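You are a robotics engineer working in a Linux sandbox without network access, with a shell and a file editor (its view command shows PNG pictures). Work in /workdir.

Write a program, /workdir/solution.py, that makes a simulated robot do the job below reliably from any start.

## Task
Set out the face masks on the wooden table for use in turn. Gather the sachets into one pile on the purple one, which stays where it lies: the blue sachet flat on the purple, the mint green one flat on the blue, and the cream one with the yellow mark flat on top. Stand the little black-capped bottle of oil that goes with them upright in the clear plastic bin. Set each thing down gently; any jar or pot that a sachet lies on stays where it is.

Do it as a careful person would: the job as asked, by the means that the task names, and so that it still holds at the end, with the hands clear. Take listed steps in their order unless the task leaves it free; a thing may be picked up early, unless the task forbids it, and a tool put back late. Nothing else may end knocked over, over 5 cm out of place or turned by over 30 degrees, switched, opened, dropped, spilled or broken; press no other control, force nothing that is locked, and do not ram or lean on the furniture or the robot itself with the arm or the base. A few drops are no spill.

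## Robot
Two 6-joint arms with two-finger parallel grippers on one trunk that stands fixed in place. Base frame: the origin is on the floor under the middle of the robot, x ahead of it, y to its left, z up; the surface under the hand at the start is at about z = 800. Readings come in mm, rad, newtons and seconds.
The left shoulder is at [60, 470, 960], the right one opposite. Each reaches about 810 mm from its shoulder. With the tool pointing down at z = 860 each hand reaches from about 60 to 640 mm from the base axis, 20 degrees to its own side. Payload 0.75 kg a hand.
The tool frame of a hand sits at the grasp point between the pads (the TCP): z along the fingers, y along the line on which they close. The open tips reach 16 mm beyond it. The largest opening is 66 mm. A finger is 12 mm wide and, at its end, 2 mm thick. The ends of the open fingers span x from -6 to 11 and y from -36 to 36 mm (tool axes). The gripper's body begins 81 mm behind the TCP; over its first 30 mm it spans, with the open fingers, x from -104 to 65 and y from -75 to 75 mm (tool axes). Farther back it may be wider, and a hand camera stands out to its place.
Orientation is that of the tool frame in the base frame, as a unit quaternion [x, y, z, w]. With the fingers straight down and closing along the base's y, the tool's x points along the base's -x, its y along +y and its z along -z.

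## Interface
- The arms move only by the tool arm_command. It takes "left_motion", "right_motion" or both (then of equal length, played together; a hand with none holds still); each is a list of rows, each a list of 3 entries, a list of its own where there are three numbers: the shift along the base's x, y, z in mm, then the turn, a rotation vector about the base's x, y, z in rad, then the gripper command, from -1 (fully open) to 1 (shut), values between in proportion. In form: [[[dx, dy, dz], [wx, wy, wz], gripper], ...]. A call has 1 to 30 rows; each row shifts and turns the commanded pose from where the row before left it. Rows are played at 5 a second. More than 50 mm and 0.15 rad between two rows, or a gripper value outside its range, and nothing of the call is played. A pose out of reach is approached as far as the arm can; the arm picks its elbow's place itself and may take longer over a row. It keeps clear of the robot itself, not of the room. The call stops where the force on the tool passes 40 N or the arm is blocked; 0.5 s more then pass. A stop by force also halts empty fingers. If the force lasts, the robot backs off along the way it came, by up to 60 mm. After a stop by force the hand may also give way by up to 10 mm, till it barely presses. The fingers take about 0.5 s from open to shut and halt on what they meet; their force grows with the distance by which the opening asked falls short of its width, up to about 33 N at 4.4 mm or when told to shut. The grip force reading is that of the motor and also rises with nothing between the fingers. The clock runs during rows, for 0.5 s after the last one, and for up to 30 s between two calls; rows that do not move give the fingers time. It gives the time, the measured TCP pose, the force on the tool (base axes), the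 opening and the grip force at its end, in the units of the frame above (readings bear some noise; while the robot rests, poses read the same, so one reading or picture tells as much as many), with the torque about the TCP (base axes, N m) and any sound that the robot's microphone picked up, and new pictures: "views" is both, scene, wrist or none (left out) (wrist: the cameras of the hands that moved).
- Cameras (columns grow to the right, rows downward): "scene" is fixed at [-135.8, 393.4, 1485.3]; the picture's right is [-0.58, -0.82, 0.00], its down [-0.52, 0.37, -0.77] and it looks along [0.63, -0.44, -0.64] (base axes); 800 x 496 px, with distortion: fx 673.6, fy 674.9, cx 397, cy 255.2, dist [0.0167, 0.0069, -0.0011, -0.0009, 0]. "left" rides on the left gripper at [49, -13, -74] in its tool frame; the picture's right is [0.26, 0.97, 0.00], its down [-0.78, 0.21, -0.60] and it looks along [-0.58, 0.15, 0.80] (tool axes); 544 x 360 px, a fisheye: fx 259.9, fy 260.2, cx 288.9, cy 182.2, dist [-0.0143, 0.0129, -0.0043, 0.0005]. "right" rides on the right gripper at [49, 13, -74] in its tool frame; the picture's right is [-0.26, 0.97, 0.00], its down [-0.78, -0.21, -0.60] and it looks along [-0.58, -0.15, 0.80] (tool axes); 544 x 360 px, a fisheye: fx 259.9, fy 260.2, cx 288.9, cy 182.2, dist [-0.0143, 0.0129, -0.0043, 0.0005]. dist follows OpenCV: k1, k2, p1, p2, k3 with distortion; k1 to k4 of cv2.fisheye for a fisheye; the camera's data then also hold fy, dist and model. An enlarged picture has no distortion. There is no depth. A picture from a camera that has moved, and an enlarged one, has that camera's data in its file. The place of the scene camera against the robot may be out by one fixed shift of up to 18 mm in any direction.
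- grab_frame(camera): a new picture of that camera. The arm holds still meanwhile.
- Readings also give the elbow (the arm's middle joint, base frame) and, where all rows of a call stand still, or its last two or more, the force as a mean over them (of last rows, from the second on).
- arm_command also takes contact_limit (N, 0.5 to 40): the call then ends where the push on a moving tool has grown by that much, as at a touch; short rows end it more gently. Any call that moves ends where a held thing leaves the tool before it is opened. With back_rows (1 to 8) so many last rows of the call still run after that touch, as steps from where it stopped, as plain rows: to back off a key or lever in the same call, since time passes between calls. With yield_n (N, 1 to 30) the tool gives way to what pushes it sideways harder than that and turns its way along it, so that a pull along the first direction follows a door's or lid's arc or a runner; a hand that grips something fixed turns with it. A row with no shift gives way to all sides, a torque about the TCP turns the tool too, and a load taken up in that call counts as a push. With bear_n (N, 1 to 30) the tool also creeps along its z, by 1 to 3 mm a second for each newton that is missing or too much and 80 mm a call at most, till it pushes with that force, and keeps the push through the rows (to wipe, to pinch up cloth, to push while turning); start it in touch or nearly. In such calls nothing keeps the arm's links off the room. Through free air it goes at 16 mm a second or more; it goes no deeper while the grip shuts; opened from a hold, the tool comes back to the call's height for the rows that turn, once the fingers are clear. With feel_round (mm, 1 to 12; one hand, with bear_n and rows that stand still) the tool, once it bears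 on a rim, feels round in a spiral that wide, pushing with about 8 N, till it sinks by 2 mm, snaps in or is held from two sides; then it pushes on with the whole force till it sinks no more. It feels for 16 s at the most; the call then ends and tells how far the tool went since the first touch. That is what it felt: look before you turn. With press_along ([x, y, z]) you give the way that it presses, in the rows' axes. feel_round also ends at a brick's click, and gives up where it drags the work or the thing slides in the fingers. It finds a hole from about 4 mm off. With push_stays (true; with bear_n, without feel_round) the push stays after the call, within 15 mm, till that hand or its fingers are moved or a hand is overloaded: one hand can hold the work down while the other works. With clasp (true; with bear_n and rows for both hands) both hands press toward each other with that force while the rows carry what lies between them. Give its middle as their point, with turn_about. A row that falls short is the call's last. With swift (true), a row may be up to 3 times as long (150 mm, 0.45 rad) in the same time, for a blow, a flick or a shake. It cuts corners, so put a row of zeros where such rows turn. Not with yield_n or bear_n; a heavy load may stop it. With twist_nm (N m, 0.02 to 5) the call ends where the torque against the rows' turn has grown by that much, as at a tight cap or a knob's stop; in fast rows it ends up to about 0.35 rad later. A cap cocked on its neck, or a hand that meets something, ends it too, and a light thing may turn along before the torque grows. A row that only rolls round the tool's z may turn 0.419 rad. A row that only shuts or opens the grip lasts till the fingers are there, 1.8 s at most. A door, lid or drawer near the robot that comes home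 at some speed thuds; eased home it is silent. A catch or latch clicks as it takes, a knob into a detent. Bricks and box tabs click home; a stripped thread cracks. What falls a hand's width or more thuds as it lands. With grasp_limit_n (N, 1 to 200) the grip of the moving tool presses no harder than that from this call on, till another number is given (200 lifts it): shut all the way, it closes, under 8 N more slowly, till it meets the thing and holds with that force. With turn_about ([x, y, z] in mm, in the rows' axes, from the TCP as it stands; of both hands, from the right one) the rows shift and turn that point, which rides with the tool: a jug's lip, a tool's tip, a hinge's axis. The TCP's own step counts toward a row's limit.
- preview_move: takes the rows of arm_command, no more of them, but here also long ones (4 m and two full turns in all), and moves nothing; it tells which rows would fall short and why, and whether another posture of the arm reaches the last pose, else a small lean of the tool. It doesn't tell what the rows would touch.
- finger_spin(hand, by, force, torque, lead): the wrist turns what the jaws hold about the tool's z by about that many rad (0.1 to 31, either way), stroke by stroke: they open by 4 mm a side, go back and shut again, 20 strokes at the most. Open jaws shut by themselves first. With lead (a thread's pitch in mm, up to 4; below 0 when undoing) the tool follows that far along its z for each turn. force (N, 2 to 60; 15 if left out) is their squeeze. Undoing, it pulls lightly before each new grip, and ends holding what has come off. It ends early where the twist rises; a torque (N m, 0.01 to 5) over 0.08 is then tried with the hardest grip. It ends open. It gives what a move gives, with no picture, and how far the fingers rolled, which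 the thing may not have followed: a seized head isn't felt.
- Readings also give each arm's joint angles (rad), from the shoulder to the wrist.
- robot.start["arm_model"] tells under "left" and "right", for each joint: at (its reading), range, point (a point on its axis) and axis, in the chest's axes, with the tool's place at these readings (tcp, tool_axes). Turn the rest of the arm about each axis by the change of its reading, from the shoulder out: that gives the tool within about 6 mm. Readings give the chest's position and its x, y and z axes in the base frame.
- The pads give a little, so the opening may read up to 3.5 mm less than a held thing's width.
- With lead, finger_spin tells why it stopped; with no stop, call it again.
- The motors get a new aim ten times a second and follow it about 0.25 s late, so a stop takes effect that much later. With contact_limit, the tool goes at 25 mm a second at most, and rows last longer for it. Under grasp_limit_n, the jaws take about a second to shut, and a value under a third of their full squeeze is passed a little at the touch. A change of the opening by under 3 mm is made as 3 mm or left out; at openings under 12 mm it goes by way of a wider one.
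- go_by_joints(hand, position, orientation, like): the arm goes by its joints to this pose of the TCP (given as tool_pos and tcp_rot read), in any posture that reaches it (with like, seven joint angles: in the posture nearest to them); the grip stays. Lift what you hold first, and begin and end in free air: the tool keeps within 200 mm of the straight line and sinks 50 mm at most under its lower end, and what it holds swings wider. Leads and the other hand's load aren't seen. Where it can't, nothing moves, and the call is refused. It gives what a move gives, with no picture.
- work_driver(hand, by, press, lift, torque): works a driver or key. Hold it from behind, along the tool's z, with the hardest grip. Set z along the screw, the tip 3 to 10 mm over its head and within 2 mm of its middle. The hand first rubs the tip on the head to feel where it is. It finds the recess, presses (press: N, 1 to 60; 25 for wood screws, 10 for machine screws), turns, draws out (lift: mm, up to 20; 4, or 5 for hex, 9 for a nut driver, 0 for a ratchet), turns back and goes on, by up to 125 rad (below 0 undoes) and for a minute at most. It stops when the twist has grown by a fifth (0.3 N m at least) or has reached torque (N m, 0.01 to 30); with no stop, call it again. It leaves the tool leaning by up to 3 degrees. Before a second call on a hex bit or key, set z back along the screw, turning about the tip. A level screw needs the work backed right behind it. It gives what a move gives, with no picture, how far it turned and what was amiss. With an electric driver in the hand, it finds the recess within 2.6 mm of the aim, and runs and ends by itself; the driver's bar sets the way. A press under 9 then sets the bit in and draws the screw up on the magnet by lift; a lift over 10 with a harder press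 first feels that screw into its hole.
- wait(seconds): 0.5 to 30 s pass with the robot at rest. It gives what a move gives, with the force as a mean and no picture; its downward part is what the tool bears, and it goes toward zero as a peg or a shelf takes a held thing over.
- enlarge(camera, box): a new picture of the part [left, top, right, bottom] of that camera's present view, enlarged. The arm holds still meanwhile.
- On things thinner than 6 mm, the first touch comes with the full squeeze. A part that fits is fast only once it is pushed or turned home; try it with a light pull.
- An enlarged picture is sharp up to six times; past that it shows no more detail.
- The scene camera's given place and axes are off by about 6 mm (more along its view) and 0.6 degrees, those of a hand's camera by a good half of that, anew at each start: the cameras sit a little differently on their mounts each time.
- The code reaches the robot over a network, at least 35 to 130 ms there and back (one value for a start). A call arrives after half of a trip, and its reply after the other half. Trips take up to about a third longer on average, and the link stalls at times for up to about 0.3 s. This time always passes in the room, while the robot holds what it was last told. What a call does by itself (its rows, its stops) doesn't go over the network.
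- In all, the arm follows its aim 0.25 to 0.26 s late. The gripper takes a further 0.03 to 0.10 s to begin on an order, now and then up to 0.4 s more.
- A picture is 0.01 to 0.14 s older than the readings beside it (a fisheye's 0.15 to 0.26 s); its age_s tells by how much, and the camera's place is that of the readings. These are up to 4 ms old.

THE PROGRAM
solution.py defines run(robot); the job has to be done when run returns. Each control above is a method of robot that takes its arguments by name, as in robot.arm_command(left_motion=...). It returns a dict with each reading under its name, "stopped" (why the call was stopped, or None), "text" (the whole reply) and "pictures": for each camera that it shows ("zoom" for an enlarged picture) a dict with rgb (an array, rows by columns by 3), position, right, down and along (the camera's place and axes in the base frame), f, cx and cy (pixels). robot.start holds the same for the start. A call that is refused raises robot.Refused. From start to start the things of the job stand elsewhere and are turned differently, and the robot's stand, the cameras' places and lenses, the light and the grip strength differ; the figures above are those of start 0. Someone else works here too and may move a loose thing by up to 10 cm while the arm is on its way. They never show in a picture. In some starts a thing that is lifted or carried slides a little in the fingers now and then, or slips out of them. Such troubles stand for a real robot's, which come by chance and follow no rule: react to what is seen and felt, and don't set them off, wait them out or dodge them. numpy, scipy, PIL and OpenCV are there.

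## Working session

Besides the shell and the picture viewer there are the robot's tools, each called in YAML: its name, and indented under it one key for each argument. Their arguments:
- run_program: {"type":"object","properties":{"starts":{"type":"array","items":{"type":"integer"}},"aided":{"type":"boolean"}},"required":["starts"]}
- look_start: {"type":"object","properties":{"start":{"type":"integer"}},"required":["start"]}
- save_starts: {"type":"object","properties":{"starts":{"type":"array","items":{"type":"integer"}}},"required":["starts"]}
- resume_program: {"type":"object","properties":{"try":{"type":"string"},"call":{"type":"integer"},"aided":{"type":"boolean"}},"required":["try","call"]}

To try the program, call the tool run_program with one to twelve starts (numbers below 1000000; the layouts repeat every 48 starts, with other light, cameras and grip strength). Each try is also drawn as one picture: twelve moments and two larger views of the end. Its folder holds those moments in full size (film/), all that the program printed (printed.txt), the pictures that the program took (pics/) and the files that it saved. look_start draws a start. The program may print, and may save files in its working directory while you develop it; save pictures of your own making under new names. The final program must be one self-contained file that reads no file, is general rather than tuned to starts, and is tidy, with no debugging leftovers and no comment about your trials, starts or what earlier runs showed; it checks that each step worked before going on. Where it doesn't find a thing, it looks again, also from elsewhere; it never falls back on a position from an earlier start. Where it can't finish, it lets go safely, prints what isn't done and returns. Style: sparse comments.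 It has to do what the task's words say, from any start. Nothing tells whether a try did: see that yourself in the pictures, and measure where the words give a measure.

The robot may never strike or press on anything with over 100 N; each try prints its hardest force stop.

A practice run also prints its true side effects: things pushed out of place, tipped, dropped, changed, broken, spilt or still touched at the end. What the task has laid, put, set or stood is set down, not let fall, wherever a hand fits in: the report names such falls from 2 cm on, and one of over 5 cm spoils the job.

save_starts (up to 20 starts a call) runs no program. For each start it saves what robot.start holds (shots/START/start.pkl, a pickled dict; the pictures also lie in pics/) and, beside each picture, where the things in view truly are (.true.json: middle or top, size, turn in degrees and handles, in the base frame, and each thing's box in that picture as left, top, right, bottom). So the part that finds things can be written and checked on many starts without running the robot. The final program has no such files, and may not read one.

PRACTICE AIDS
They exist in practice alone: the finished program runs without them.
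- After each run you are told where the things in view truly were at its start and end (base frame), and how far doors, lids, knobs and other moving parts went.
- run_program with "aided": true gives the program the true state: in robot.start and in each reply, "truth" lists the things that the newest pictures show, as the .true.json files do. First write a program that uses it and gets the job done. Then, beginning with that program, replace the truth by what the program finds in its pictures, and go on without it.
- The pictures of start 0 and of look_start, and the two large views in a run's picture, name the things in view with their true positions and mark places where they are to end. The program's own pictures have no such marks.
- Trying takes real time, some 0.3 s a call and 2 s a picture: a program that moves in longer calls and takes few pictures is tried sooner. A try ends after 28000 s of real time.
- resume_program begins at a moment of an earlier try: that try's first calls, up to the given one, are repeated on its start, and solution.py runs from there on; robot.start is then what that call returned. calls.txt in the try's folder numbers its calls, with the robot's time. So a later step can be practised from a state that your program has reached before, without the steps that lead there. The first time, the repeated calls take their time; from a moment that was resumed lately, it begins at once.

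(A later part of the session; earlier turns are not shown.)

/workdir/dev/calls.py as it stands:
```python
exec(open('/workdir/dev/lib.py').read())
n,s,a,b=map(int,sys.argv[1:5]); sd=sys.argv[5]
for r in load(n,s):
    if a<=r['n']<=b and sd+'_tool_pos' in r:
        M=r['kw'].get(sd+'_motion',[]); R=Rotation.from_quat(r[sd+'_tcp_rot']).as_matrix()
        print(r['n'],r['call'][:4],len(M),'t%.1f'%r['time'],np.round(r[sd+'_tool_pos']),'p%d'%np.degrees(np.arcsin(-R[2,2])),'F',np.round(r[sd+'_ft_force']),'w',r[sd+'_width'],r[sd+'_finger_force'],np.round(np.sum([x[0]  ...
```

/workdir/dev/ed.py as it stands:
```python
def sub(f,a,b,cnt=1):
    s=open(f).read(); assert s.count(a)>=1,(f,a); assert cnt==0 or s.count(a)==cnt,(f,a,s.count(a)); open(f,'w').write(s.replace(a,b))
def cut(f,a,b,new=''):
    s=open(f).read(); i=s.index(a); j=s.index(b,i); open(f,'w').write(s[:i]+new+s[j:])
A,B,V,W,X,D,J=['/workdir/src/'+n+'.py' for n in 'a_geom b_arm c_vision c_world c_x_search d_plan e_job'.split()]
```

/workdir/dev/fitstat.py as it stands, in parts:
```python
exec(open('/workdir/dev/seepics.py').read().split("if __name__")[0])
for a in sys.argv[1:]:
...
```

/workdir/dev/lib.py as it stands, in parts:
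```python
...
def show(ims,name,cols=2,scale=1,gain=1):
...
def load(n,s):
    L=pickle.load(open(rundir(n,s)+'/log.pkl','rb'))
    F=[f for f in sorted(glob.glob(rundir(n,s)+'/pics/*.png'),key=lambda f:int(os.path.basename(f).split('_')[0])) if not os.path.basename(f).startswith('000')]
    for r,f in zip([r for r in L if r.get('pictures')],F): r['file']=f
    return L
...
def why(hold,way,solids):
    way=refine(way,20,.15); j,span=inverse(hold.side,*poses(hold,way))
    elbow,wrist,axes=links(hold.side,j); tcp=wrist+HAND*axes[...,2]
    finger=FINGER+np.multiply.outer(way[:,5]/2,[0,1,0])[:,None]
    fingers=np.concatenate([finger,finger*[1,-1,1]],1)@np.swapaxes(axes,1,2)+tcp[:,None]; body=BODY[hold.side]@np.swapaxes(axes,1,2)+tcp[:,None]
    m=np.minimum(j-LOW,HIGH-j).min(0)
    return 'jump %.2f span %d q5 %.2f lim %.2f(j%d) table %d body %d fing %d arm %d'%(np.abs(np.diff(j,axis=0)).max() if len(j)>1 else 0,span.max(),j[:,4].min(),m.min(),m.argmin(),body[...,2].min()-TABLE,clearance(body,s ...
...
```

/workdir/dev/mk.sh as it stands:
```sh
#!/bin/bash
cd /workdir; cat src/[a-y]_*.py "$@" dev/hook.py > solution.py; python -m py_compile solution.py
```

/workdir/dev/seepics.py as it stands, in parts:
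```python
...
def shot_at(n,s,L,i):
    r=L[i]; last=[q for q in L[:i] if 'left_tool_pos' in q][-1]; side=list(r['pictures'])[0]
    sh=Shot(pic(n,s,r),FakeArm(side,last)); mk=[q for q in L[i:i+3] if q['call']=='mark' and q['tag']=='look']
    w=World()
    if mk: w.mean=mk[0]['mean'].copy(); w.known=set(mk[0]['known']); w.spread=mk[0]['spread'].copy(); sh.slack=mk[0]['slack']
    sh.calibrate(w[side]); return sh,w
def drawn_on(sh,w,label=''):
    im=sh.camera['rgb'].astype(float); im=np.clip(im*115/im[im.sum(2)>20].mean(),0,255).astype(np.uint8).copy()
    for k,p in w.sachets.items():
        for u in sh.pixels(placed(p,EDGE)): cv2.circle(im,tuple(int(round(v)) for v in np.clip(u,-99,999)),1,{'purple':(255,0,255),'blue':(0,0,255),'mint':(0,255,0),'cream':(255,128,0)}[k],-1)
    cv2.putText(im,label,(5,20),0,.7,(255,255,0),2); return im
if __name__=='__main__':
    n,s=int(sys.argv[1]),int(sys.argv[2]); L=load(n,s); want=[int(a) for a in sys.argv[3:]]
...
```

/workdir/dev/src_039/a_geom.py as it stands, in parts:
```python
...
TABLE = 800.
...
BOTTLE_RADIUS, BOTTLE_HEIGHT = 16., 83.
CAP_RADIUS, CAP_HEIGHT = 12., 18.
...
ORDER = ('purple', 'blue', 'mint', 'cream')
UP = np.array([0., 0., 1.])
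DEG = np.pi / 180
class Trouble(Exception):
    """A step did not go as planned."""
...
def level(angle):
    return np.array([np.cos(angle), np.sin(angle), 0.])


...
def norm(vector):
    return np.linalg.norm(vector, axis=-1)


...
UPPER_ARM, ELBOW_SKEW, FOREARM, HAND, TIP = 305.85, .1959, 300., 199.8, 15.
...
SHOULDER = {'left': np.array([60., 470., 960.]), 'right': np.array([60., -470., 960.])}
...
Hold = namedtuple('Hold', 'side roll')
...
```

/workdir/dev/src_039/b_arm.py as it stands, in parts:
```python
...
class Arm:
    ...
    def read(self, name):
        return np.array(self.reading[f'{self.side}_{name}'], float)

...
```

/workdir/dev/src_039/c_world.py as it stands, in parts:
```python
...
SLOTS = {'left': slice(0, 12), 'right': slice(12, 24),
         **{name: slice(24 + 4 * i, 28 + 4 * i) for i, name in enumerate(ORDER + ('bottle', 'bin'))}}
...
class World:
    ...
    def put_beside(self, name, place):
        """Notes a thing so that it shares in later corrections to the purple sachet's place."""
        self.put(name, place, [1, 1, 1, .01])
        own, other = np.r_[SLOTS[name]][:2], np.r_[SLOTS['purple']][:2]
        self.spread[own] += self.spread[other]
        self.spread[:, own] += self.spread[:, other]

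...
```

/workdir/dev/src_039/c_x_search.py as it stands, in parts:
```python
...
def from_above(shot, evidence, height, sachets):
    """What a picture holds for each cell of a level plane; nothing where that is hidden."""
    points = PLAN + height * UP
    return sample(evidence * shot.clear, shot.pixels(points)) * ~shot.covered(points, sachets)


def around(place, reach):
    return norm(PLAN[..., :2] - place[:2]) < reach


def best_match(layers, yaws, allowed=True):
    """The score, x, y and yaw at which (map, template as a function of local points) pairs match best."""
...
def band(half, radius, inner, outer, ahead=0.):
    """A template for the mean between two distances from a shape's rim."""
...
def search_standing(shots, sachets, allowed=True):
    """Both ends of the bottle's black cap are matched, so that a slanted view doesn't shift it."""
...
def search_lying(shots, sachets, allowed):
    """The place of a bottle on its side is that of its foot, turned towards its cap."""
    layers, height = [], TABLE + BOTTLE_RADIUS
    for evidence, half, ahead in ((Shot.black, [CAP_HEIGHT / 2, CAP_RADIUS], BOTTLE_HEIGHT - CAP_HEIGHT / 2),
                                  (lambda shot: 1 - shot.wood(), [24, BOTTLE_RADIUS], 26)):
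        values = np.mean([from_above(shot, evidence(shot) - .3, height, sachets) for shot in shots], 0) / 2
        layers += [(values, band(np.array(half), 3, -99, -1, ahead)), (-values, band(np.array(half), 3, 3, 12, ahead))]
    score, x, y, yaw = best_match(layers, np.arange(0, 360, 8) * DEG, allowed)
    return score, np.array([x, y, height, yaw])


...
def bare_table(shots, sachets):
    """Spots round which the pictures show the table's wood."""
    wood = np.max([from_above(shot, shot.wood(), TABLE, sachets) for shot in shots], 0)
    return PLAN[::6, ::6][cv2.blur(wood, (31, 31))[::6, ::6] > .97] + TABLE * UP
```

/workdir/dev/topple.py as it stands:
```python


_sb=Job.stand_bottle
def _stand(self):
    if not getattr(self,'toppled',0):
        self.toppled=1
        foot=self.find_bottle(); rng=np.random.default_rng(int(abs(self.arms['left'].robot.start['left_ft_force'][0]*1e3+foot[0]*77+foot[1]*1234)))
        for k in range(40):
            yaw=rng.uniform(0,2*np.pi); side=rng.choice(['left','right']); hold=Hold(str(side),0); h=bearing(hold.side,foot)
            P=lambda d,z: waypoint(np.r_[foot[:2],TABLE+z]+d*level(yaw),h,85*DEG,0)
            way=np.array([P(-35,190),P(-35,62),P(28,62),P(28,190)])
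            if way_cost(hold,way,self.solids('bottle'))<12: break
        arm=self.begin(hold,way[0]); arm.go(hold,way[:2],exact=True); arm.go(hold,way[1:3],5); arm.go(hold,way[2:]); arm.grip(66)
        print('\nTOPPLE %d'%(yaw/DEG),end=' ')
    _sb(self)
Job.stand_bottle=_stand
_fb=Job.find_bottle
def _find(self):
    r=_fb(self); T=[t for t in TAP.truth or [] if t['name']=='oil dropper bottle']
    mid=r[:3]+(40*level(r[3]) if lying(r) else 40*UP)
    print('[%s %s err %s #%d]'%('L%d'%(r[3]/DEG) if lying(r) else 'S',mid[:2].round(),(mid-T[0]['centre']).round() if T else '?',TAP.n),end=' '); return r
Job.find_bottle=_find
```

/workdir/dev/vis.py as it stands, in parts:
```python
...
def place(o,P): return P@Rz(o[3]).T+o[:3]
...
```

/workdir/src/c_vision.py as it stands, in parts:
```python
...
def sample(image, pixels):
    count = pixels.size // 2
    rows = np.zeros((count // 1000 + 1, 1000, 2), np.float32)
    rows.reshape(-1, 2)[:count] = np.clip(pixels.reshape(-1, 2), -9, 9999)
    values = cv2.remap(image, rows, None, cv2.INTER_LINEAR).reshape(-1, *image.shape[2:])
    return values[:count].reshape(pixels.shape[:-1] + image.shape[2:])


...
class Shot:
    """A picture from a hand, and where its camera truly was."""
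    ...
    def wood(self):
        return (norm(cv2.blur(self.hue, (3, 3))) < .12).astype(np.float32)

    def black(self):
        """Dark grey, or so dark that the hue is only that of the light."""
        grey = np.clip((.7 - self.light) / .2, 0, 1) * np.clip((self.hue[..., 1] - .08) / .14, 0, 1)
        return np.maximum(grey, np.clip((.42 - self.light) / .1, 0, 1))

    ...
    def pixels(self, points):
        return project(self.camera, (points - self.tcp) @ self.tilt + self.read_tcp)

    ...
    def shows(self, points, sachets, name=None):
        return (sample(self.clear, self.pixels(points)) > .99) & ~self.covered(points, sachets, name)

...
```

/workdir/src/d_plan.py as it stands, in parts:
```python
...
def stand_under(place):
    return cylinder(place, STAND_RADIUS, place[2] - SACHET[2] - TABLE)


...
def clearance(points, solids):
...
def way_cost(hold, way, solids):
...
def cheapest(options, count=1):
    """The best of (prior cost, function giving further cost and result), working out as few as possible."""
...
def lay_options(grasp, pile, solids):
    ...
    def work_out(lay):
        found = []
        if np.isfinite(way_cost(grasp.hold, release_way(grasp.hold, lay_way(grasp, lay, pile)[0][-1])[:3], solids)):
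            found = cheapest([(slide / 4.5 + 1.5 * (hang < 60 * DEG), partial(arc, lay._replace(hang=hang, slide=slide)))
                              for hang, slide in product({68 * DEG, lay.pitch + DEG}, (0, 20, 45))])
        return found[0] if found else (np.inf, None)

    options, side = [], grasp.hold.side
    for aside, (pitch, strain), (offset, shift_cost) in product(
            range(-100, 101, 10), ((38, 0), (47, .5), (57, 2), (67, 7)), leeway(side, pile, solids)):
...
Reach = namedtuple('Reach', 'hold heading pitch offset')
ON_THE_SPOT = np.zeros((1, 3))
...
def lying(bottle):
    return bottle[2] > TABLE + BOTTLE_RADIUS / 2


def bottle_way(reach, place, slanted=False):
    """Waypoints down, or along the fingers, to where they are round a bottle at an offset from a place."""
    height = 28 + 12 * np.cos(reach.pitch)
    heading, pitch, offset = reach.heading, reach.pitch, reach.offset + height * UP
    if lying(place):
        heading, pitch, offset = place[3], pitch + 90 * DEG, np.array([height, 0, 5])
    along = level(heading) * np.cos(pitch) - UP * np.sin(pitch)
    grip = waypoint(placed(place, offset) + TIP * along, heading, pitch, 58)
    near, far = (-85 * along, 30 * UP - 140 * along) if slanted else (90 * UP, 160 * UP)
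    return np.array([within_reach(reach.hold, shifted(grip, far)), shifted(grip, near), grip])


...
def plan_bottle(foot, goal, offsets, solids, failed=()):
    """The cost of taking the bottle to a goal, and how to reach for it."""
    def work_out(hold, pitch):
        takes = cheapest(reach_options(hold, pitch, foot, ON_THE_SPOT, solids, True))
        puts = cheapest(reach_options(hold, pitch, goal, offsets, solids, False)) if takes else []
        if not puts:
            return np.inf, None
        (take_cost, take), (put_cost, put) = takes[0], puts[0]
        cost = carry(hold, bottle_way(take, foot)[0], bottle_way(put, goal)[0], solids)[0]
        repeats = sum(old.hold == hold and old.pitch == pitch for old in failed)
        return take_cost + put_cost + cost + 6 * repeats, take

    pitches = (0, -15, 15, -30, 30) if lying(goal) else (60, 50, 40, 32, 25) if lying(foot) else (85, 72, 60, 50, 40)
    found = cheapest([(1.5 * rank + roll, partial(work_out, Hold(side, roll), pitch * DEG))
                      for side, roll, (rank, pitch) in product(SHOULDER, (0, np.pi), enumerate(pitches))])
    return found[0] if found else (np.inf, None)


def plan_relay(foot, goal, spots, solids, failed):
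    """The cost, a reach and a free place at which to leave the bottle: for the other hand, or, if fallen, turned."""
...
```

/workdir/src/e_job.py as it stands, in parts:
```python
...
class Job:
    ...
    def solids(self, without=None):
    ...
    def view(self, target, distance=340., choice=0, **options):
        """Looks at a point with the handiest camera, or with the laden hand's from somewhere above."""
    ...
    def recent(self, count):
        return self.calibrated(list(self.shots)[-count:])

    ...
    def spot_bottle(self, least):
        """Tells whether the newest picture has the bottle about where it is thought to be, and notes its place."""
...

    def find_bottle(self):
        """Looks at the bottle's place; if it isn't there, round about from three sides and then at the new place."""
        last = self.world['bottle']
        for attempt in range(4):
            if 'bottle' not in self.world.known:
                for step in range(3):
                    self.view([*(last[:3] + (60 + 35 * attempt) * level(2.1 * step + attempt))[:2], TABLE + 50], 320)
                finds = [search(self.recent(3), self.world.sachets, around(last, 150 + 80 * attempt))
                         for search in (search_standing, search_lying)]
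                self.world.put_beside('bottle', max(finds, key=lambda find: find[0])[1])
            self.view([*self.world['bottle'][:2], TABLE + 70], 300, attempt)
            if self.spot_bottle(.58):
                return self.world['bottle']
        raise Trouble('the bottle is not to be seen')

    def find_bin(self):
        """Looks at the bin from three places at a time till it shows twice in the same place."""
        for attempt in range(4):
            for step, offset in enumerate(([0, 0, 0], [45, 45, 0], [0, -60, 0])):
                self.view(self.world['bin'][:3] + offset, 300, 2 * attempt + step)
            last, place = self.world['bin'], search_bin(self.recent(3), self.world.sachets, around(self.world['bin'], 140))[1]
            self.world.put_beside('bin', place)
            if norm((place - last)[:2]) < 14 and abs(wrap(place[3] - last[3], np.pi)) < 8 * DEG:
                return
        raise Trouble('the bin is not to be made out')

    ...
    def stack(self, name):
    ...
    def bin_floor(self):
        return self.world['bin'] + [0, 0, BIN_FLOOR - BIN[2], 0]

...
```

```bash
cd /workdir; export OMP_NUM_THREADS=1 OPENBLAS_NUM_THREADS=1; python dev/calls.py 42 45 60 82 left; cat > dev/bpics2.py <<'E'
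exec(open('/workdir/dev/seepics.py').read().split("if __name__")[0])
ims=[]
for a in sys.argv[1:]:
    n,s,c=map(int,a.split(':')); L=load(n,s)
    i=[i for i,r in enumerate(L) if r.get('file') and r['n']<=c][-1]; sh,w=shot_at(n,s,L,i); im=drawn_on(sh,w,'%d:%d'%(s,L[i]['n']))
    T=[t for t in L[i].get('truth',[]) if t['name']=='oil dropper bottle']
    u=sh.pixels(np.array(T[0]['centre']) if T else w['bottle'][:3]); u=np.clip(u,[110,80],[544-110,360-80]).astype(int)
    c=cv2.resize(im[u[1]-80:u[1]+80,u[0]-110:u[0]+110],None,fx=2,fy=2); cv2.putText(c,'%d:%d'%(s,L[i]['n']),(5,20),0,.7,(255,255,0),2); ims.append(c)
show(ims,'a',3)
E
python dev/bpics2.py 42:45:211 42:45:170 42:47:165 42:47:178 42:26:171 42:20:172
```

```text
60 wait 0 t123.0 [526. 328. 928.] p19 F [2. 2. 5.] w 47.0 0.0  
62 arm_ 6 t125.2 [526. 318. 868.] p20 F [-7.  0.  5.] w 47.0 0.1 [  2.  -7. -61.] 
63 arm_ 1 t125.9 [527. 318. 869.] p20 F [-14.  -2.   5.] w 47.0 0.0 [2. 1. 3.] 
64 wait 0 t127.0 [527. 318. 869.] p20 F [-12.  -1.   5.] w 47.0 0.1  
66 arm_ 4 t128.7 [528. 290. 868.] p20 F [10.  2. -2.] w 47.0 0.1 [ -1. -31.   5.] 
67 arm_ 5 t130.2 [526. 295. 880.] p20 F [ 9. -1. -8.] w 14.0 0.1 [-0.  6. 23.] 
68 arm_ 1 t131.7 [526. 295. 881.] p20 F [ 8. -0. -8.] w 1.1 32.9 [0. 0. 0.] 
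69 arm_ 1 t132.5 [526. 295. 881.] p20 F [ 7.  0. -8.] w 8.1 0.0 [0. 0. 0.] 
70 arm_ 1 t134.8 [526. 295. 882.] p20 F [ 7.  1. -8.] w 1.1 33.3 [0. 0. 0.] 
71 arm_ 1 t135.6 [526. 295. 882.] p20 F [  6.   0. -10.] w 9.0 0.0 [0. 0. 0.] 
72 arm_ 1 t137.2 [526. 295. 883.] p20 F [ 6.  1. -7.] w 1.1 33.2 [0. 0. 0.] 
73 wait 0 t138.3 [526. 295. 883.] p20 F [ 6.  0. -7.] w 1.0 33.2  
74 arm_ 6 t140.6 [529. 314. 876.] p20 F [-13.  -2.   4.] w 1.9 0.8 [  1.  20. -21.] 
75 arm_ 9 t143.0 [528. 289. 864.] p20 F [5. 2. 0.] w 46.5 0.0 [ -2. -27. -11.] 
76 arm_ 6 t144.8 [528. 294. 881.] p20 F [16. -1. -8.] w 14.4 0.1 [ 1.  6. 32.] 
77 arm_ 1 t145.6 [528. 294. 881.] p20 F [11. -0. -9.] w 1.4 2.3 [0. 0. 0.] 
78 wait 0 t146.7 [528. 294. 881.] p20 F [12. -1. -8.] w 1.4 2.1  
79 arm_ 18 t150.8 [ 525.  260. 1026.] p67 F [-1.  0. -8.] w 1.3 2.0 [ -7. -34. 149.] 
80 wait 0 t151.9 [ 525.  260. 1028.] p67 F [-1. -0. -6.] w 1.3 2.2  
82 arm_ 15 t155.7 [ 566.   78. 1025.] p55 F [-20.  16.  -7.] w 1.4 2.0 [  44. -183.  -15.] 
```

View /workdir/view/a.png

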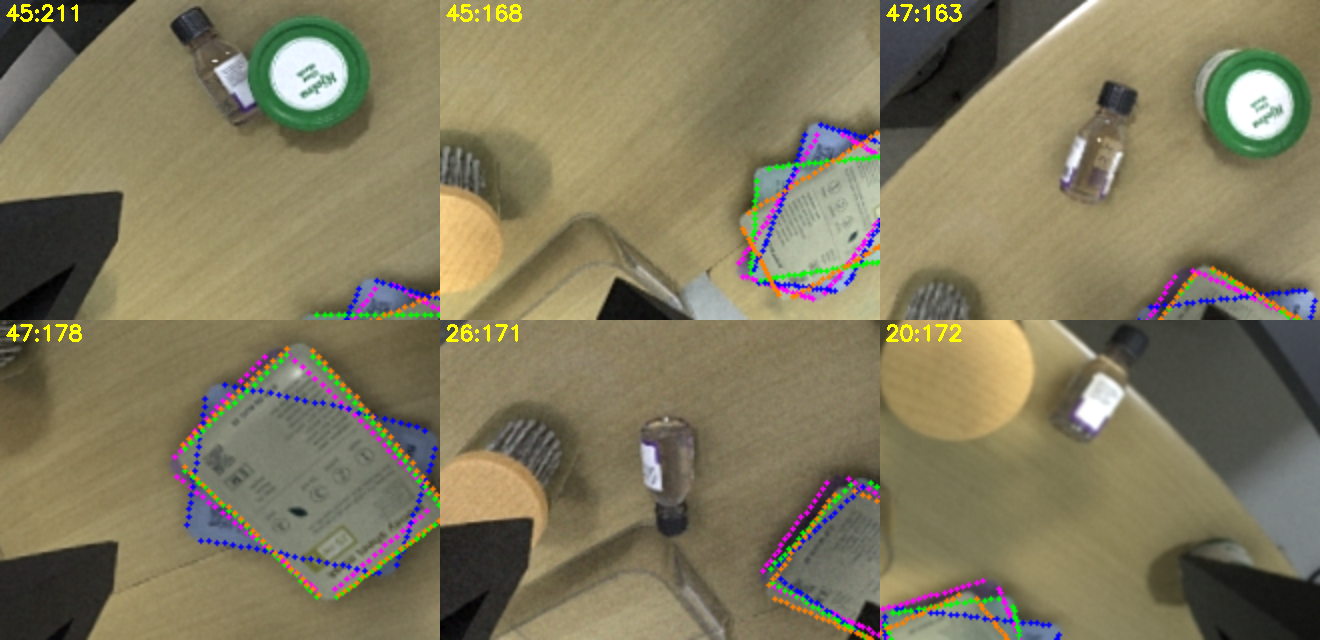

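```bash
cd /workdir; export OMP_NUM_THREADS=1 OPENBLAS_NUM_THREADS=1; cat > dev/fallen.py <<'E'
exec(open('/workdir/dev/seepics.py').read().split("if __name__")[0])
def state(n,s,c,k=12):
    L=load(n,s); I=[i for i,r in enumerate(L) if r.get('file') and r['n']<=c][-k:]
    job=Job.__new__(Job); S=[shot_at(n,s,L,i) for i in I]; job.world=S[-1][1]; job.shots=[a for a,_ in S]; job.piled=list(ORDER); job.stands={}
    for i,r in enumerate(L):
        if r['call']=='mark' and r['tag']=='pick':
            m=[q for q in L[i:] if q['call']=='mark' and q['tag']=='look'][2]; job.stands[r['name']]=stand_under(m['mean'][SLOTS[r['name']]])
    return job,L
if __name__=='__main__':
  for s,c,foot in ((45,211,[328,125,816,176*DEG]),(47,165,[319,190,816,121*DEG]),(26,171,[403,101,816,333*DEG]),(20,172,[322,-40,816,210*DEG])):
    job,L=state(42,s,c); foot=np.array(foot,float); solids=job.solids('bottle'); spots=bare_table(job.recent(12),job.world.sachets)
    room=np.array([clearance(p+[[0,0,5],[0,0,45]],solids) for p in spots]); print(s,len(spots),(room>38).sum())
    for side,roll,p in product(SHOULDER,(0,np.pi),(0,-15,15,32)):
        r=Reach(Hold(side,roll),0,p*DEG,ON_THE_SPOT[0]); w=np.r_[bottle_way(r,foot,True),bottle_way(r,foot)[1::-1]]
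        if p==0 or np.isfinite(way_cost(r.hold,w,solids)): print('  ',side,roll>0,p,'%.0f'%way_cost(r.hold,w,solids),why(r.hold,w,solids))
E
python dev/fallen.py
```

```text
45 1745 1541
   left False 0 inf jump 0.05 span 471 q5 0.89 lim 0.80(j1) table 95 body 41 fing -19 arm 50
   left True 0 inf jump 0.05 span 471 q5 0.89 lim 0.80(j1) table 95 body 41 fing -20 arm 50
   right False 0 inf jump 0.35 span 657 q5 1.64 lim -0.06(j1) table 91 body 37 fing 1 arm 50
   right True 0 inf jump 0.35 span 657 q5 1.64 lim -0.06(j1) table 91 body 37 fing 1 arm 50
47 1804 1539
   left False 0 5 jump 0.06 span 412 q5 0.77 lim 0.14(j5) table 95 body 43 fing 16 arm 50
   left False 15 8 jump 0.07 span 362 q5 0.43 lim 0.22(j5) table 78 body 32 fing 6 arm 50
   left True 0 0 jump 0.06 span 412 q5 0.77 lim 0.63(j2) table 95 body 42 fing 18 arm 50
   left True -15 0 jump 0.06 span 481 q5 1.10 lim 0.56(j4) table 78 body 24 fing 29 arm 50
   left True 15 7 jump 0.07 span 362 q5 0.43 lim 0.43(j4) table 76 body 33 fing 7 arm 50
   right False 0 inf jump 0.34 span 749 q5 1.64 lim -0.07(j1) table 84 body -3 fing 17 arm 50
   right True 0 inf jump 0.34 span 749 q5 1.64 lim -0.07(j1) table 84 body 5 fing 15 arm 50
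26 1427 1218
   left False 0 inf jump 0.05 span 575 q5 1.23 lim 0.41(j1) table 95 body 0 fing 0 arm 50
   left True 0 inf jump 0.05 span 575 q5 1.23 lim 0.24(j5) table 95 body 0 fing 0 arm 50
   right False 0 inf jump 0.34 span 686 q5 1.64 lim -0.06(j1) table 88 body -6 fing -31 arm 50
   right True 0 inf jump 0.34 span 686 q5 1.64 lim -0.06(j1) table 88 body -6 fing -31 arm 50
20 1636 1463
   left False 0 inf jump 0.08 span 596 q5 1.38 lim 0.24(j1) table 94 body 0 fing 1 arm 50
   left True 0 inf jump 0.08 span 596 q5 1.38 lim 0.24(j1) table 94 body 0 fing 0 arm 50
   right False 0 inf jump 0.05 span 522 q5 1.02 lim 0.45(j5) table 94 body 0 fing 1 arm 50
   right True 0 inf jump 0.05 span 522 q5 1.02 lim 0.64(j1) table 94 body 0 fing 0 arm 50
```

```bash
cd /workdir; export OMP_NUM_THREADS=1 OPENBLAS_NUM_THREADS=1; cat > dev/fallen2.py <<'E'
exec(open('/workdir/dev/fallen.py').read().split("if __name__")[0])
def unlike(shot):
    light=np.log(shot.light); rough=np.abs(light-cv2.medianBlur(light.astype(np.float32),5)*0-cv2.GaussianBlur(light,(0,0),4))
    return np.clip(norm(cv2.blur(shot.hue,(3,3)))/.1-.3,0,1).astype(np.float32)
def unlike2(shot):
    light=np.log(shot.light); rough=cv2.blur(np.abs(light-cv2.GaussianBlur(light,(0,0),2)),(5,5))
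    return np.clip(norm(cv2.blur(shot.hue,(3,3)))/.12+rough/.08-.5,0,1).astype(np.float32)
def lying_with(body,shots,sachets,allowed):
    layers, height = [], TABLE + BOTTLE_RADIUS
    for evidence, half, ahead in ((Shot.black, [CAP_HEIGHT / 2, CAP_RADIUS], BOTTLE_HEIGHT - CAP_HEIGHT / 2),(body, [24, BOTTLE_RADIUS], 26)):
        values = np.mean([from_above(shot, evidence(shot) - .3, height, sachets) for shot in shots], 0) / 2
        layers += [(values, band(np.array(half), 3, -99, -1, ahead)), (-values, band(np.array(half), 3, 3, 12, ahead))]
    score, x, y, yaw = best_match(layers, np.arange(0, 360, 8) * DEG, allowed)
    return score, np.array([x, y, height, yaw])
for s,c,last,true in ((45,165,(350,25),(296,122)),(45,208,(350,25),(296,122)),(47,160,(350,182),(299,224)),(47,190,(350,182),(299,224)),(26,168,(400,149),(439,83)),(20,169,(344,-10),(280,-66)),(42,162,(400,155),(440,203)),(41,165,(383,-60),(0,0))):
    job,L=state(42,s,c,4); S=job.recent(4); ns=[r['n'] for r in L if r.get('file') and r['n']<=c][-4:]
    al=around(np.array(last),170); o='%d %s st%.2f'%(s,ns,search_standing(S[1:],job.world.sachets,al)[0])
    for f in (lambda sh:1-sh.wood(),unlike,unlike2):
        sc,p=lying_with(f,S[1:],job.world.sachets,al); o+=' | %.2f e%d'%(sc,norm((p[:3]+40*level(p[3]))[:2]-true))
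        o+=' '+','.join('%.2f'%lying_with(f,[q],job.world.sachets,around(p,16))[0] for q in S[1:])
    print(o)
E
python dev/fallen2.py
```

```text
Traceback (most recent call last):
  File "/workdir/dev/fallen2.py", line 1, in <module>
    exec(open('/workdir/dev/fallen.py').read().split("if __name__")[0])
    ~~~~^^^^^^^^^^^^^^^^^^^^^^^^^^^^^^^^^^^^^^^^^^^^^^^^^^^^^^^^^^^^^^^
  File "<string>", line 1
    exec(open('/workdir/dev/seepics.py').read().split("
                                                      ^
SyntaxError: unterminated string literal (detected at line 1)
```

```bash
cd /workdir; export OMP_NUM_THREADS=1 OPENBLAS_NUM_THREADS=1; sed -i '1s/.*/exec(open("\/workdir\/dev\/fallen.py").read().rsplit("if __name__",1)[0])/' dev/fallen2.py; python dev/fallen2.py
```

```text
45 [156, 159, 162, 165] st0.23 | 0.38 e206 0.42,0.35,0.40 | 0.37 e206 0.43,0.34,0.37 | 0.38 e204 0.45,0.33,0.40
45 [198, 202, 205, 208] st0.25 | 0.52 e10 0.26,0.69,0.64 | 0.53 e8 0.29,0.70,0.65 | 0.55 e10 0.29,0.73,0.68
47 [150, 153, 157, 160] st0.26 | 0.34 e4 0.54,0.31,0.31 | 0.38 e4 0.50,0.34,0.37 | 0.39 e4 0.53,0.36,0.36
47 [181, 184, 187, 190] st0.23 | 0.36 e227 0.37,0.34,0.37 | 0.31 e231 0.31,0.27,0.35 | 0.32 e231 0.33,0.29,0.35
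26 [159, 162, 165, 168] st0.39 | 0.67 e4 0.59,0.80,0.72 | 0.69 e4 0.61,0.78,0.79 | 0.64 e5 0.57,0.73,0.75
20 [160, 163, 166, 169] st0.19 | 0.36 e11 0.05,0.77,0.47 | 0.33 e11 0.05,0.71,0.42 | 0.33 e11 0.05,0.67,0.44
42 [153, 156, 159, 162] st0.30 | 0.82 e9 0.86,0.85,0.78 | 0.80 e9 0.85,0.82,0.77 | 0.77 e9 0.81,0.77,0.76
41 [155, 158, 161, 164] st0.18 | 0.40 e526 0.34,0.37,0.48 | 0.38 e526 0.32,0.37,0.47 | 0.39 e526 0.33,0.37,0.48
```

```bash
cd /workdir; export OMP_NUM_THREADS=1 OPENBLAS_NUM_THREADS=1; cat > /tmp/v.py <<'E'
exec(open("/workdir/dev/fallen.py").read().rsplit("if __name__",1)[0])
ims=[]
for s,c,t in ((47,163,(299,224)),(45,165,(296,122))):
  job,L=state(42,s,c,4)
  for ev in (lambda q:q.rgb*140/q.rgb.mean()/1.3, lambda q:np.dstack([q.black()*255,(1-q.wood())*128,q.clear*80])):
    for q in job.recent(4):
        P=np.stack(np.meshgrid(t[0]+np.arange(110,-110,-.8),t[1]+np.arange(130,-130,-.8),816.,indexing='ij'),-1)[:,:,0]
        ims.append(sample(ev(q).astype(np.float32),q.pixels(P)))
show(ims,'a',4,.9)
E
python /tmp/v.py
```

```text
(no output)
```

View /workdir/view/a.png

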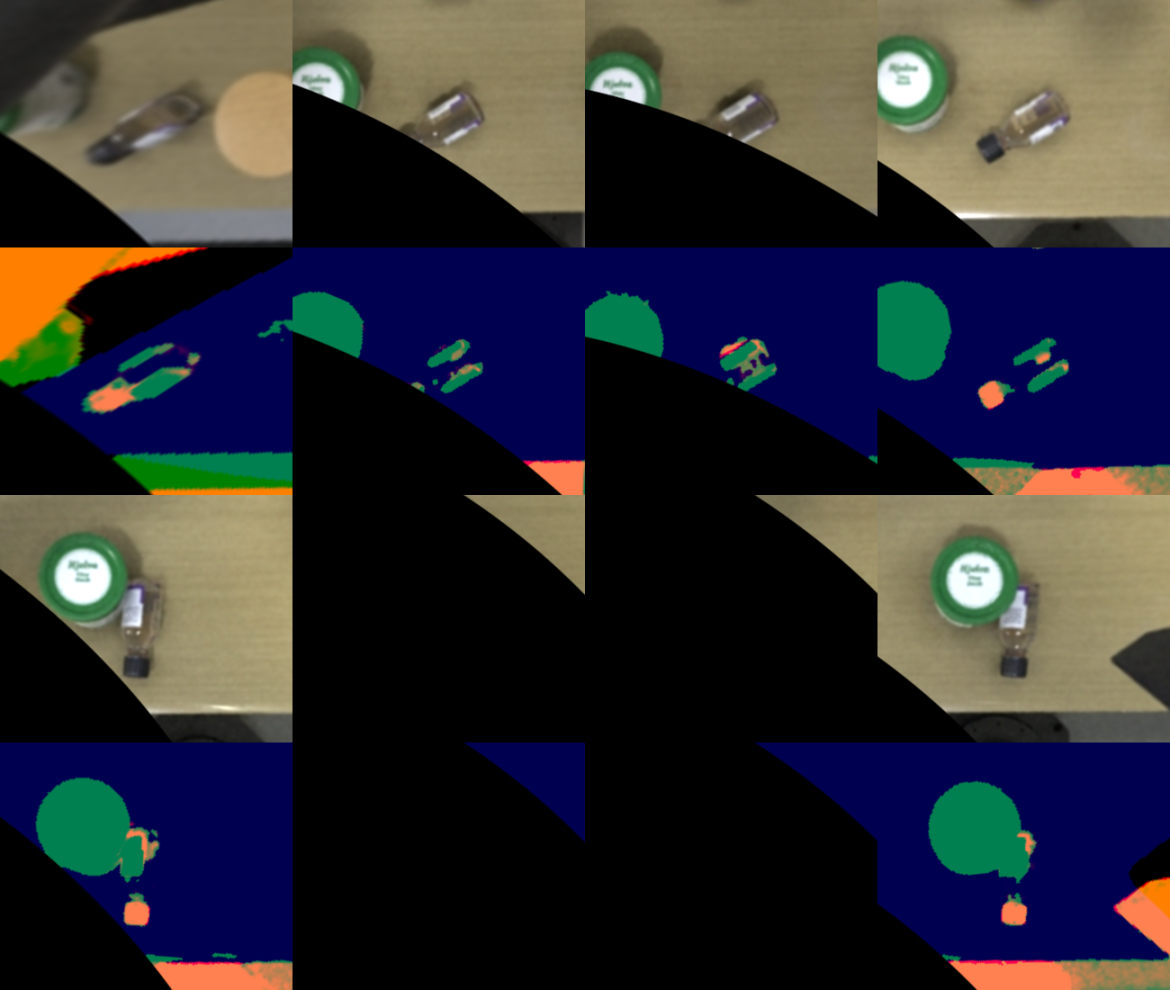

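```bash
cd /workdir; export OMP_NUM_THREADS=1 OPENBLAS_NUM_THREADS=1; cat > dev/fallen3.py <<'E'
exec(open("/workdir/dev/fallen2.py").read().rsplit("for s,c,last",1)[0])
from multiprocessing import Pool
def closed(shot): return cv2.morphologyEx(1-shot.wood(),cv2.MORPH_CLOSE,cv2.getStructuringElement(cv2.MORPH_ELLIPSE,(13,13)))
def closed2(shot): return cv2.morphologyEx(unlike(shot),cv2.MORPH_CLOSE,cv2.getStructuringElement(cv2.MORPH_ELLIPSE,(13,13)))
def one(a):
    s,c0,c1,true=a; L=load(42,s); out=[]
    for i,r in enumerate(L):
        if r.get('file') and c0<=r['n']<=c1:
            sh,w=shot_at(42,s,L,i); t=np.array([*true,816.]); ring=t+[45*level(a) for a in range(6)]
            vis=sh.shows(ring,w.sachets).all(); slant=np.degrees(np.arctan2(norm((sh.eye-t)[:2]),(sh.eye-t)[2])); o=[]
            for f in (lambda sh:1-sh.wood(),closed,closed2):
                o+=[lying_with(f,[sh],w.sachets,around(t,55))[0] if vis else np.nan,lying_with(f,[sh],w.sachets,around(t,330)&~around(t,90))[0]]
            out.append([s,slant,*o])
    return out
with Pool(2) as p: R=np.array(sum(p.map(one,[(45,150,211,(296,122)),(47,150,195,(299,224)),(26,150,175,(439,83)),(20,155,185,(280,-66)),(42,148,166,(440,203))]),[]))
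for r in R[~np.isnan(R[:,2])]: print(r[0],int(r[1]),r[2::2])
print('false',np.percentile(R[:,3::2],[50,80,95,100],axis=0))
E
python dev/fallen3.py | awk '{printf "%s; ", $0} END {print ""}'
```

```text
45.0 13 [0.69 0.69 0.72]; 45.0 17 [0.69 0.69 0.69]; 45.0 21 [0.66 0.67 0.69]; 45.0 20 [0.69 0.7  0.7 ]; 45.0 7 [0.64 0.67 0.67]; 45.0 10 [0.65 0.69 0.69]; 47.0 16 [0.7  0.81 0.85]; 47.0 23 [0.7  0.86 0.81]; 47.0 24 [0.74 0.86 0.86]; 26.0 49 [0.57 0.6  0.5 ]; 26.0 24 [0.74 0.85 0.8 ]; 26.0 34 [0.8  0.81 0.75]; 26.0 22 [0.72 0.86 0.79]; 26.0 29 [0.67 0.71 0.77]; 20.0 10 [0.77 0.71 0.65]; 42.0 15 [0.87 0.87 0.85]; 42.0 14 [0.86 0.86 0.85]; 42.0 28 [0.85 0.85 0.81]; 42.0 23 [0.87 0.87 0.84]; false [[0.49 0.49 0.48];  [0.57 0.56 0.53];  [0.59 0.59 0.56];  [0.6  0.61 0.57]]; 
```

```bash
cd /workdir; export OMP_NUM_THREADS=1 OPENBLAS_NUM_THREADS=1; cat > /tmp/e.py <<'E'
exec(open('dev/ed.py').read())
sub(V,'''    def black(self):''','''    def glass(self):
        """Whatever isn't wood, with the gaps filled through which the wood shows."""
        return cv2.morphologyEx(1 - self.wood(), cv2.MORPH_CLOSE, cv2.getStructuringElement(cv2.MORPH_ELLIPSE, (13, 13)))

    def black(self):''')
sub(X,'''(lambda shot: 1 - shot.wood(), [24''','''(Shot.glass, [24''')
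sub(X,'''values = np.mean([from_above(shot, evidence(shot) - .3, height, sachets) for shot in shots], 0) / 2''','''values = .46 * np.mean([from_above(shot, evidence(shot) - .3, height, sachets) for shot in shots], 0)''')
cut(J,'    def find_bottle(self):','    def find_bin(self):','''    def guess_bottle(self, count, allowed):
        finds = [search(self.recent(count), self.world.sachets, allowed) for search in (search_standing, search_lying)]
        return max(finds, key=lambda find: find[0])[1]

    def find_bottle(self):
        """Looks at the bottle's place, then round about; it takes several views to tell standing from fallen."""
        last = self.world['bottle']
        untried = around(last, 350)
        for attempt in range(6):
            if 'bottle' not in self.world.known:
                self.view([*(last[:3] + 35 * attempt * level(2.4 * attempt))[:2], TABLE + 50], 400)
                guess = self.guess_bottle(1, untried)
                untried &= ~around(guess, 30)
                for step in range(3):
                    self.view([*(guess[:3] + 60 * level(2.1 * step))[:2], TABLE + 50], 380, step)
                self.world.put_beside('bottle', self.guess_bottle(3, around(guess, 120)))
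            self.view([*self.world['bottle'][:2], TABLE + 70], 300, attempt)
            if self.spot_bottle(.58):
                return self.world['bottle']
        raise Trouble('the bottle is not to be seen')

''')
sub(D,'''    heading, pitch, offset = reach.heading, reach.pitch, reach.offset + height * UP
    if lying(place):
        heading, pitch, offset = place[3], pitch + 90 * DEG, np.array([height, 0, 5])
''','''    heading, pitch, offset, opening = reach.heading, reach.pitch, reach.offset + height * UP, 58
    if lying(place):
        heading, pitch, offset, opening = place[3], pitch + 90 * DEG, np.array([height, 0, 3 + 6 * np.cos(pitch)]), 46
''')
sub(D,'''+ TIP * along, heading, pitch, 58)''','''+ TIP * along, heading, pitch, opening)''')
E
python /tmp/e.py; python dev/fallen.py | grep -v 'right.*inf'
```

```text
45 1745 1541
   left False 0 inf jump 0.05 span 473 q5 0.90 lim 0.79(j4) table 99 body 45 fing -16 arm 50
   left True 0 inf jump 0.05 span 473 q5 0.90 lim 0.79(j4) table 99 body 45 fing -17 arm 50
47 1804 1539
   left False 0 4 jump 0.06 span 415 q5 0.79 lim 0.14(j5) table 98 body 46 fing 20 arm 50
   left False 15 4 jump 0.07 span 364 q5 0.44 lim 0.21(j5) table 82 body 36 fing 11 arm 50
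   left True 0 0 jump 0.06 span 415 q5 0.79 lim 0.64(j2) table 98 body 44 fing 22 arm 50
   left True -15 0 jump 0.06 span 483 q5 1.11 lim 0.55(j4) table 82 body 25 fing 32 arm 50
   left True 15 3 jump 0.07 span 364 q5 0.44 lim 0.44(j2) table 79 body 37 fing 12 arm 50
26 1427 1218
   left False 0 inf jump 0.05 span 575 q5 1.23 lim 0.41(j1) table 99 body 3 fing 6 arm 50
   left True 0 inf jump 0.05 span 575 q5 1.23 lim 0.24(j5) table 99 body 3 fing 6 arm 50
20 1636 1463
   left False 0 inf jump 0.09 span 597 q5 1.39 lim 0.25(j1) table 99 body 3 fing 7 arm 50
   left True 0 inf jump 0.09 span 597 q5 1.39 lim 0.25(j1) table 99 body 3 fing 6 arm 50
```

```bash
cd /workdir; export OMP_NUM_THREADS=1 OPENBLAS_NUM_THREADS=1; cat > /tmp/e.py <<'E'
exec(open('dev/ed.py').read())
sub(D,'''        heading, pitch, offset, opening = place[3], pitch + 90 * DEG, np.array([height, 0, 3 + 6 * np.cos(pitch)]), 46
''','''        offset, opening = np.array([height, 0, 2 + 6 * np.cos(pitch)]), 46
        heading, pitch = place[3] + reach.hold.roll % np.pi, pitch + 90 * DEG
''')
cut(D,'    pitches = (0, -15','    return found[0] if found else (np.inf, None)\n\n\ndef plan_relay','''    rolls, pitches = (0, np.pi), (60, 50, 40, 32, 25) if lying(foot) else (85, 72, 60, 50, 40)
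    if lying(goal):
        rolls, pitches = (0, np.pi, np.pi / 2, -np.pi / 2), (0, -18, 18)
    found = cheapest([(1.5 * rank + abs(roll), partial(work_out, Hold(side, roll), pitch * DEG))
                      for side, roll, (rank, pitch) in product(SHOULDER, rolls, enumerate(pitches))])
''')
E
python /tmp/e.py; cat > /tmp/t.py <<'E'
exec(open("/workdir/dev/fallen.py").read().rsplit("if __name__",1)[0])
for s,c,foot in ((45,211,[328,125,816,176*DEG]),(47,165,[319,190,816,121*DEG]),(26,171,[403,101,816,333*DEG]),(20,172,[322,-40,816,210*DEG])):
    job,L=state(42,s,c); foot=np.array(foot,float); solids=job.solids('bottle'); spots=bare_table(job.recent(12),job.world.sachets); t=time.time()
    print(s,plan_relay(foot,job.bin_floor(),spots,solids,()),int(time.time()-t))
E
python /tmp/t.py; dev/mk.sh dev/spy.py dev/topple.py; head -5 runs/042_start26/calls.txt; grep -n "" runs/042_start26/calls.txt | sed -n 140,150p | cut -c1-150
```

```text
45 (inf, None, None) 2
47 (np.float64(57.17048902486957), Reach(hold=Hold(side='left', roll=-1.5707963267948966), heading=np.float64(-0.8243395064944875), pitch=0.0, offset=array([0., 0., 0.])), array([284.34,   9.34, 816.  ,   3.93])) 14
26 (np.float64(77.34745951489228), Reach(hold=Hold(side='left', roll=1.5707963267948966), heading=np.float64(-0.8218987987986268), pitch=0.3141592653589793, offset=array([0., 0., 0.])), array([330.  ,  58.5 , 816.  ,   1.57])) 2
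20 (np.float64(52.080991969484884), Reach(hold=Hold(side='left', roll=1.5707963267948966), heading=np.float64(-1.0962287150545453), pitch=-0.3141592653589793, offset=array([0., 0., 0.])), array([356.5 ,  -5.  , 816.  ,   3.14])) 3
1 1.0 s go_by_joints
2 5.6 s arm_command
3 6.4 s go_by_joints
4 8.0 s arm_command
5 9.0 s wait
140:140 227.1 s arm_command
141:141 227.8 s arm_command
142:142 228.6 s arm_command
143:143 231.7 s arm_command
144:144 234.5 s arm_command
145:145 236.6 s arm_command
146:146 238.0 s arm_command
147:147 239.1 s wait
148:148 239.1 s grab_frame
149:149 241.2 s arm_command
150:150 242.3 s wait
```

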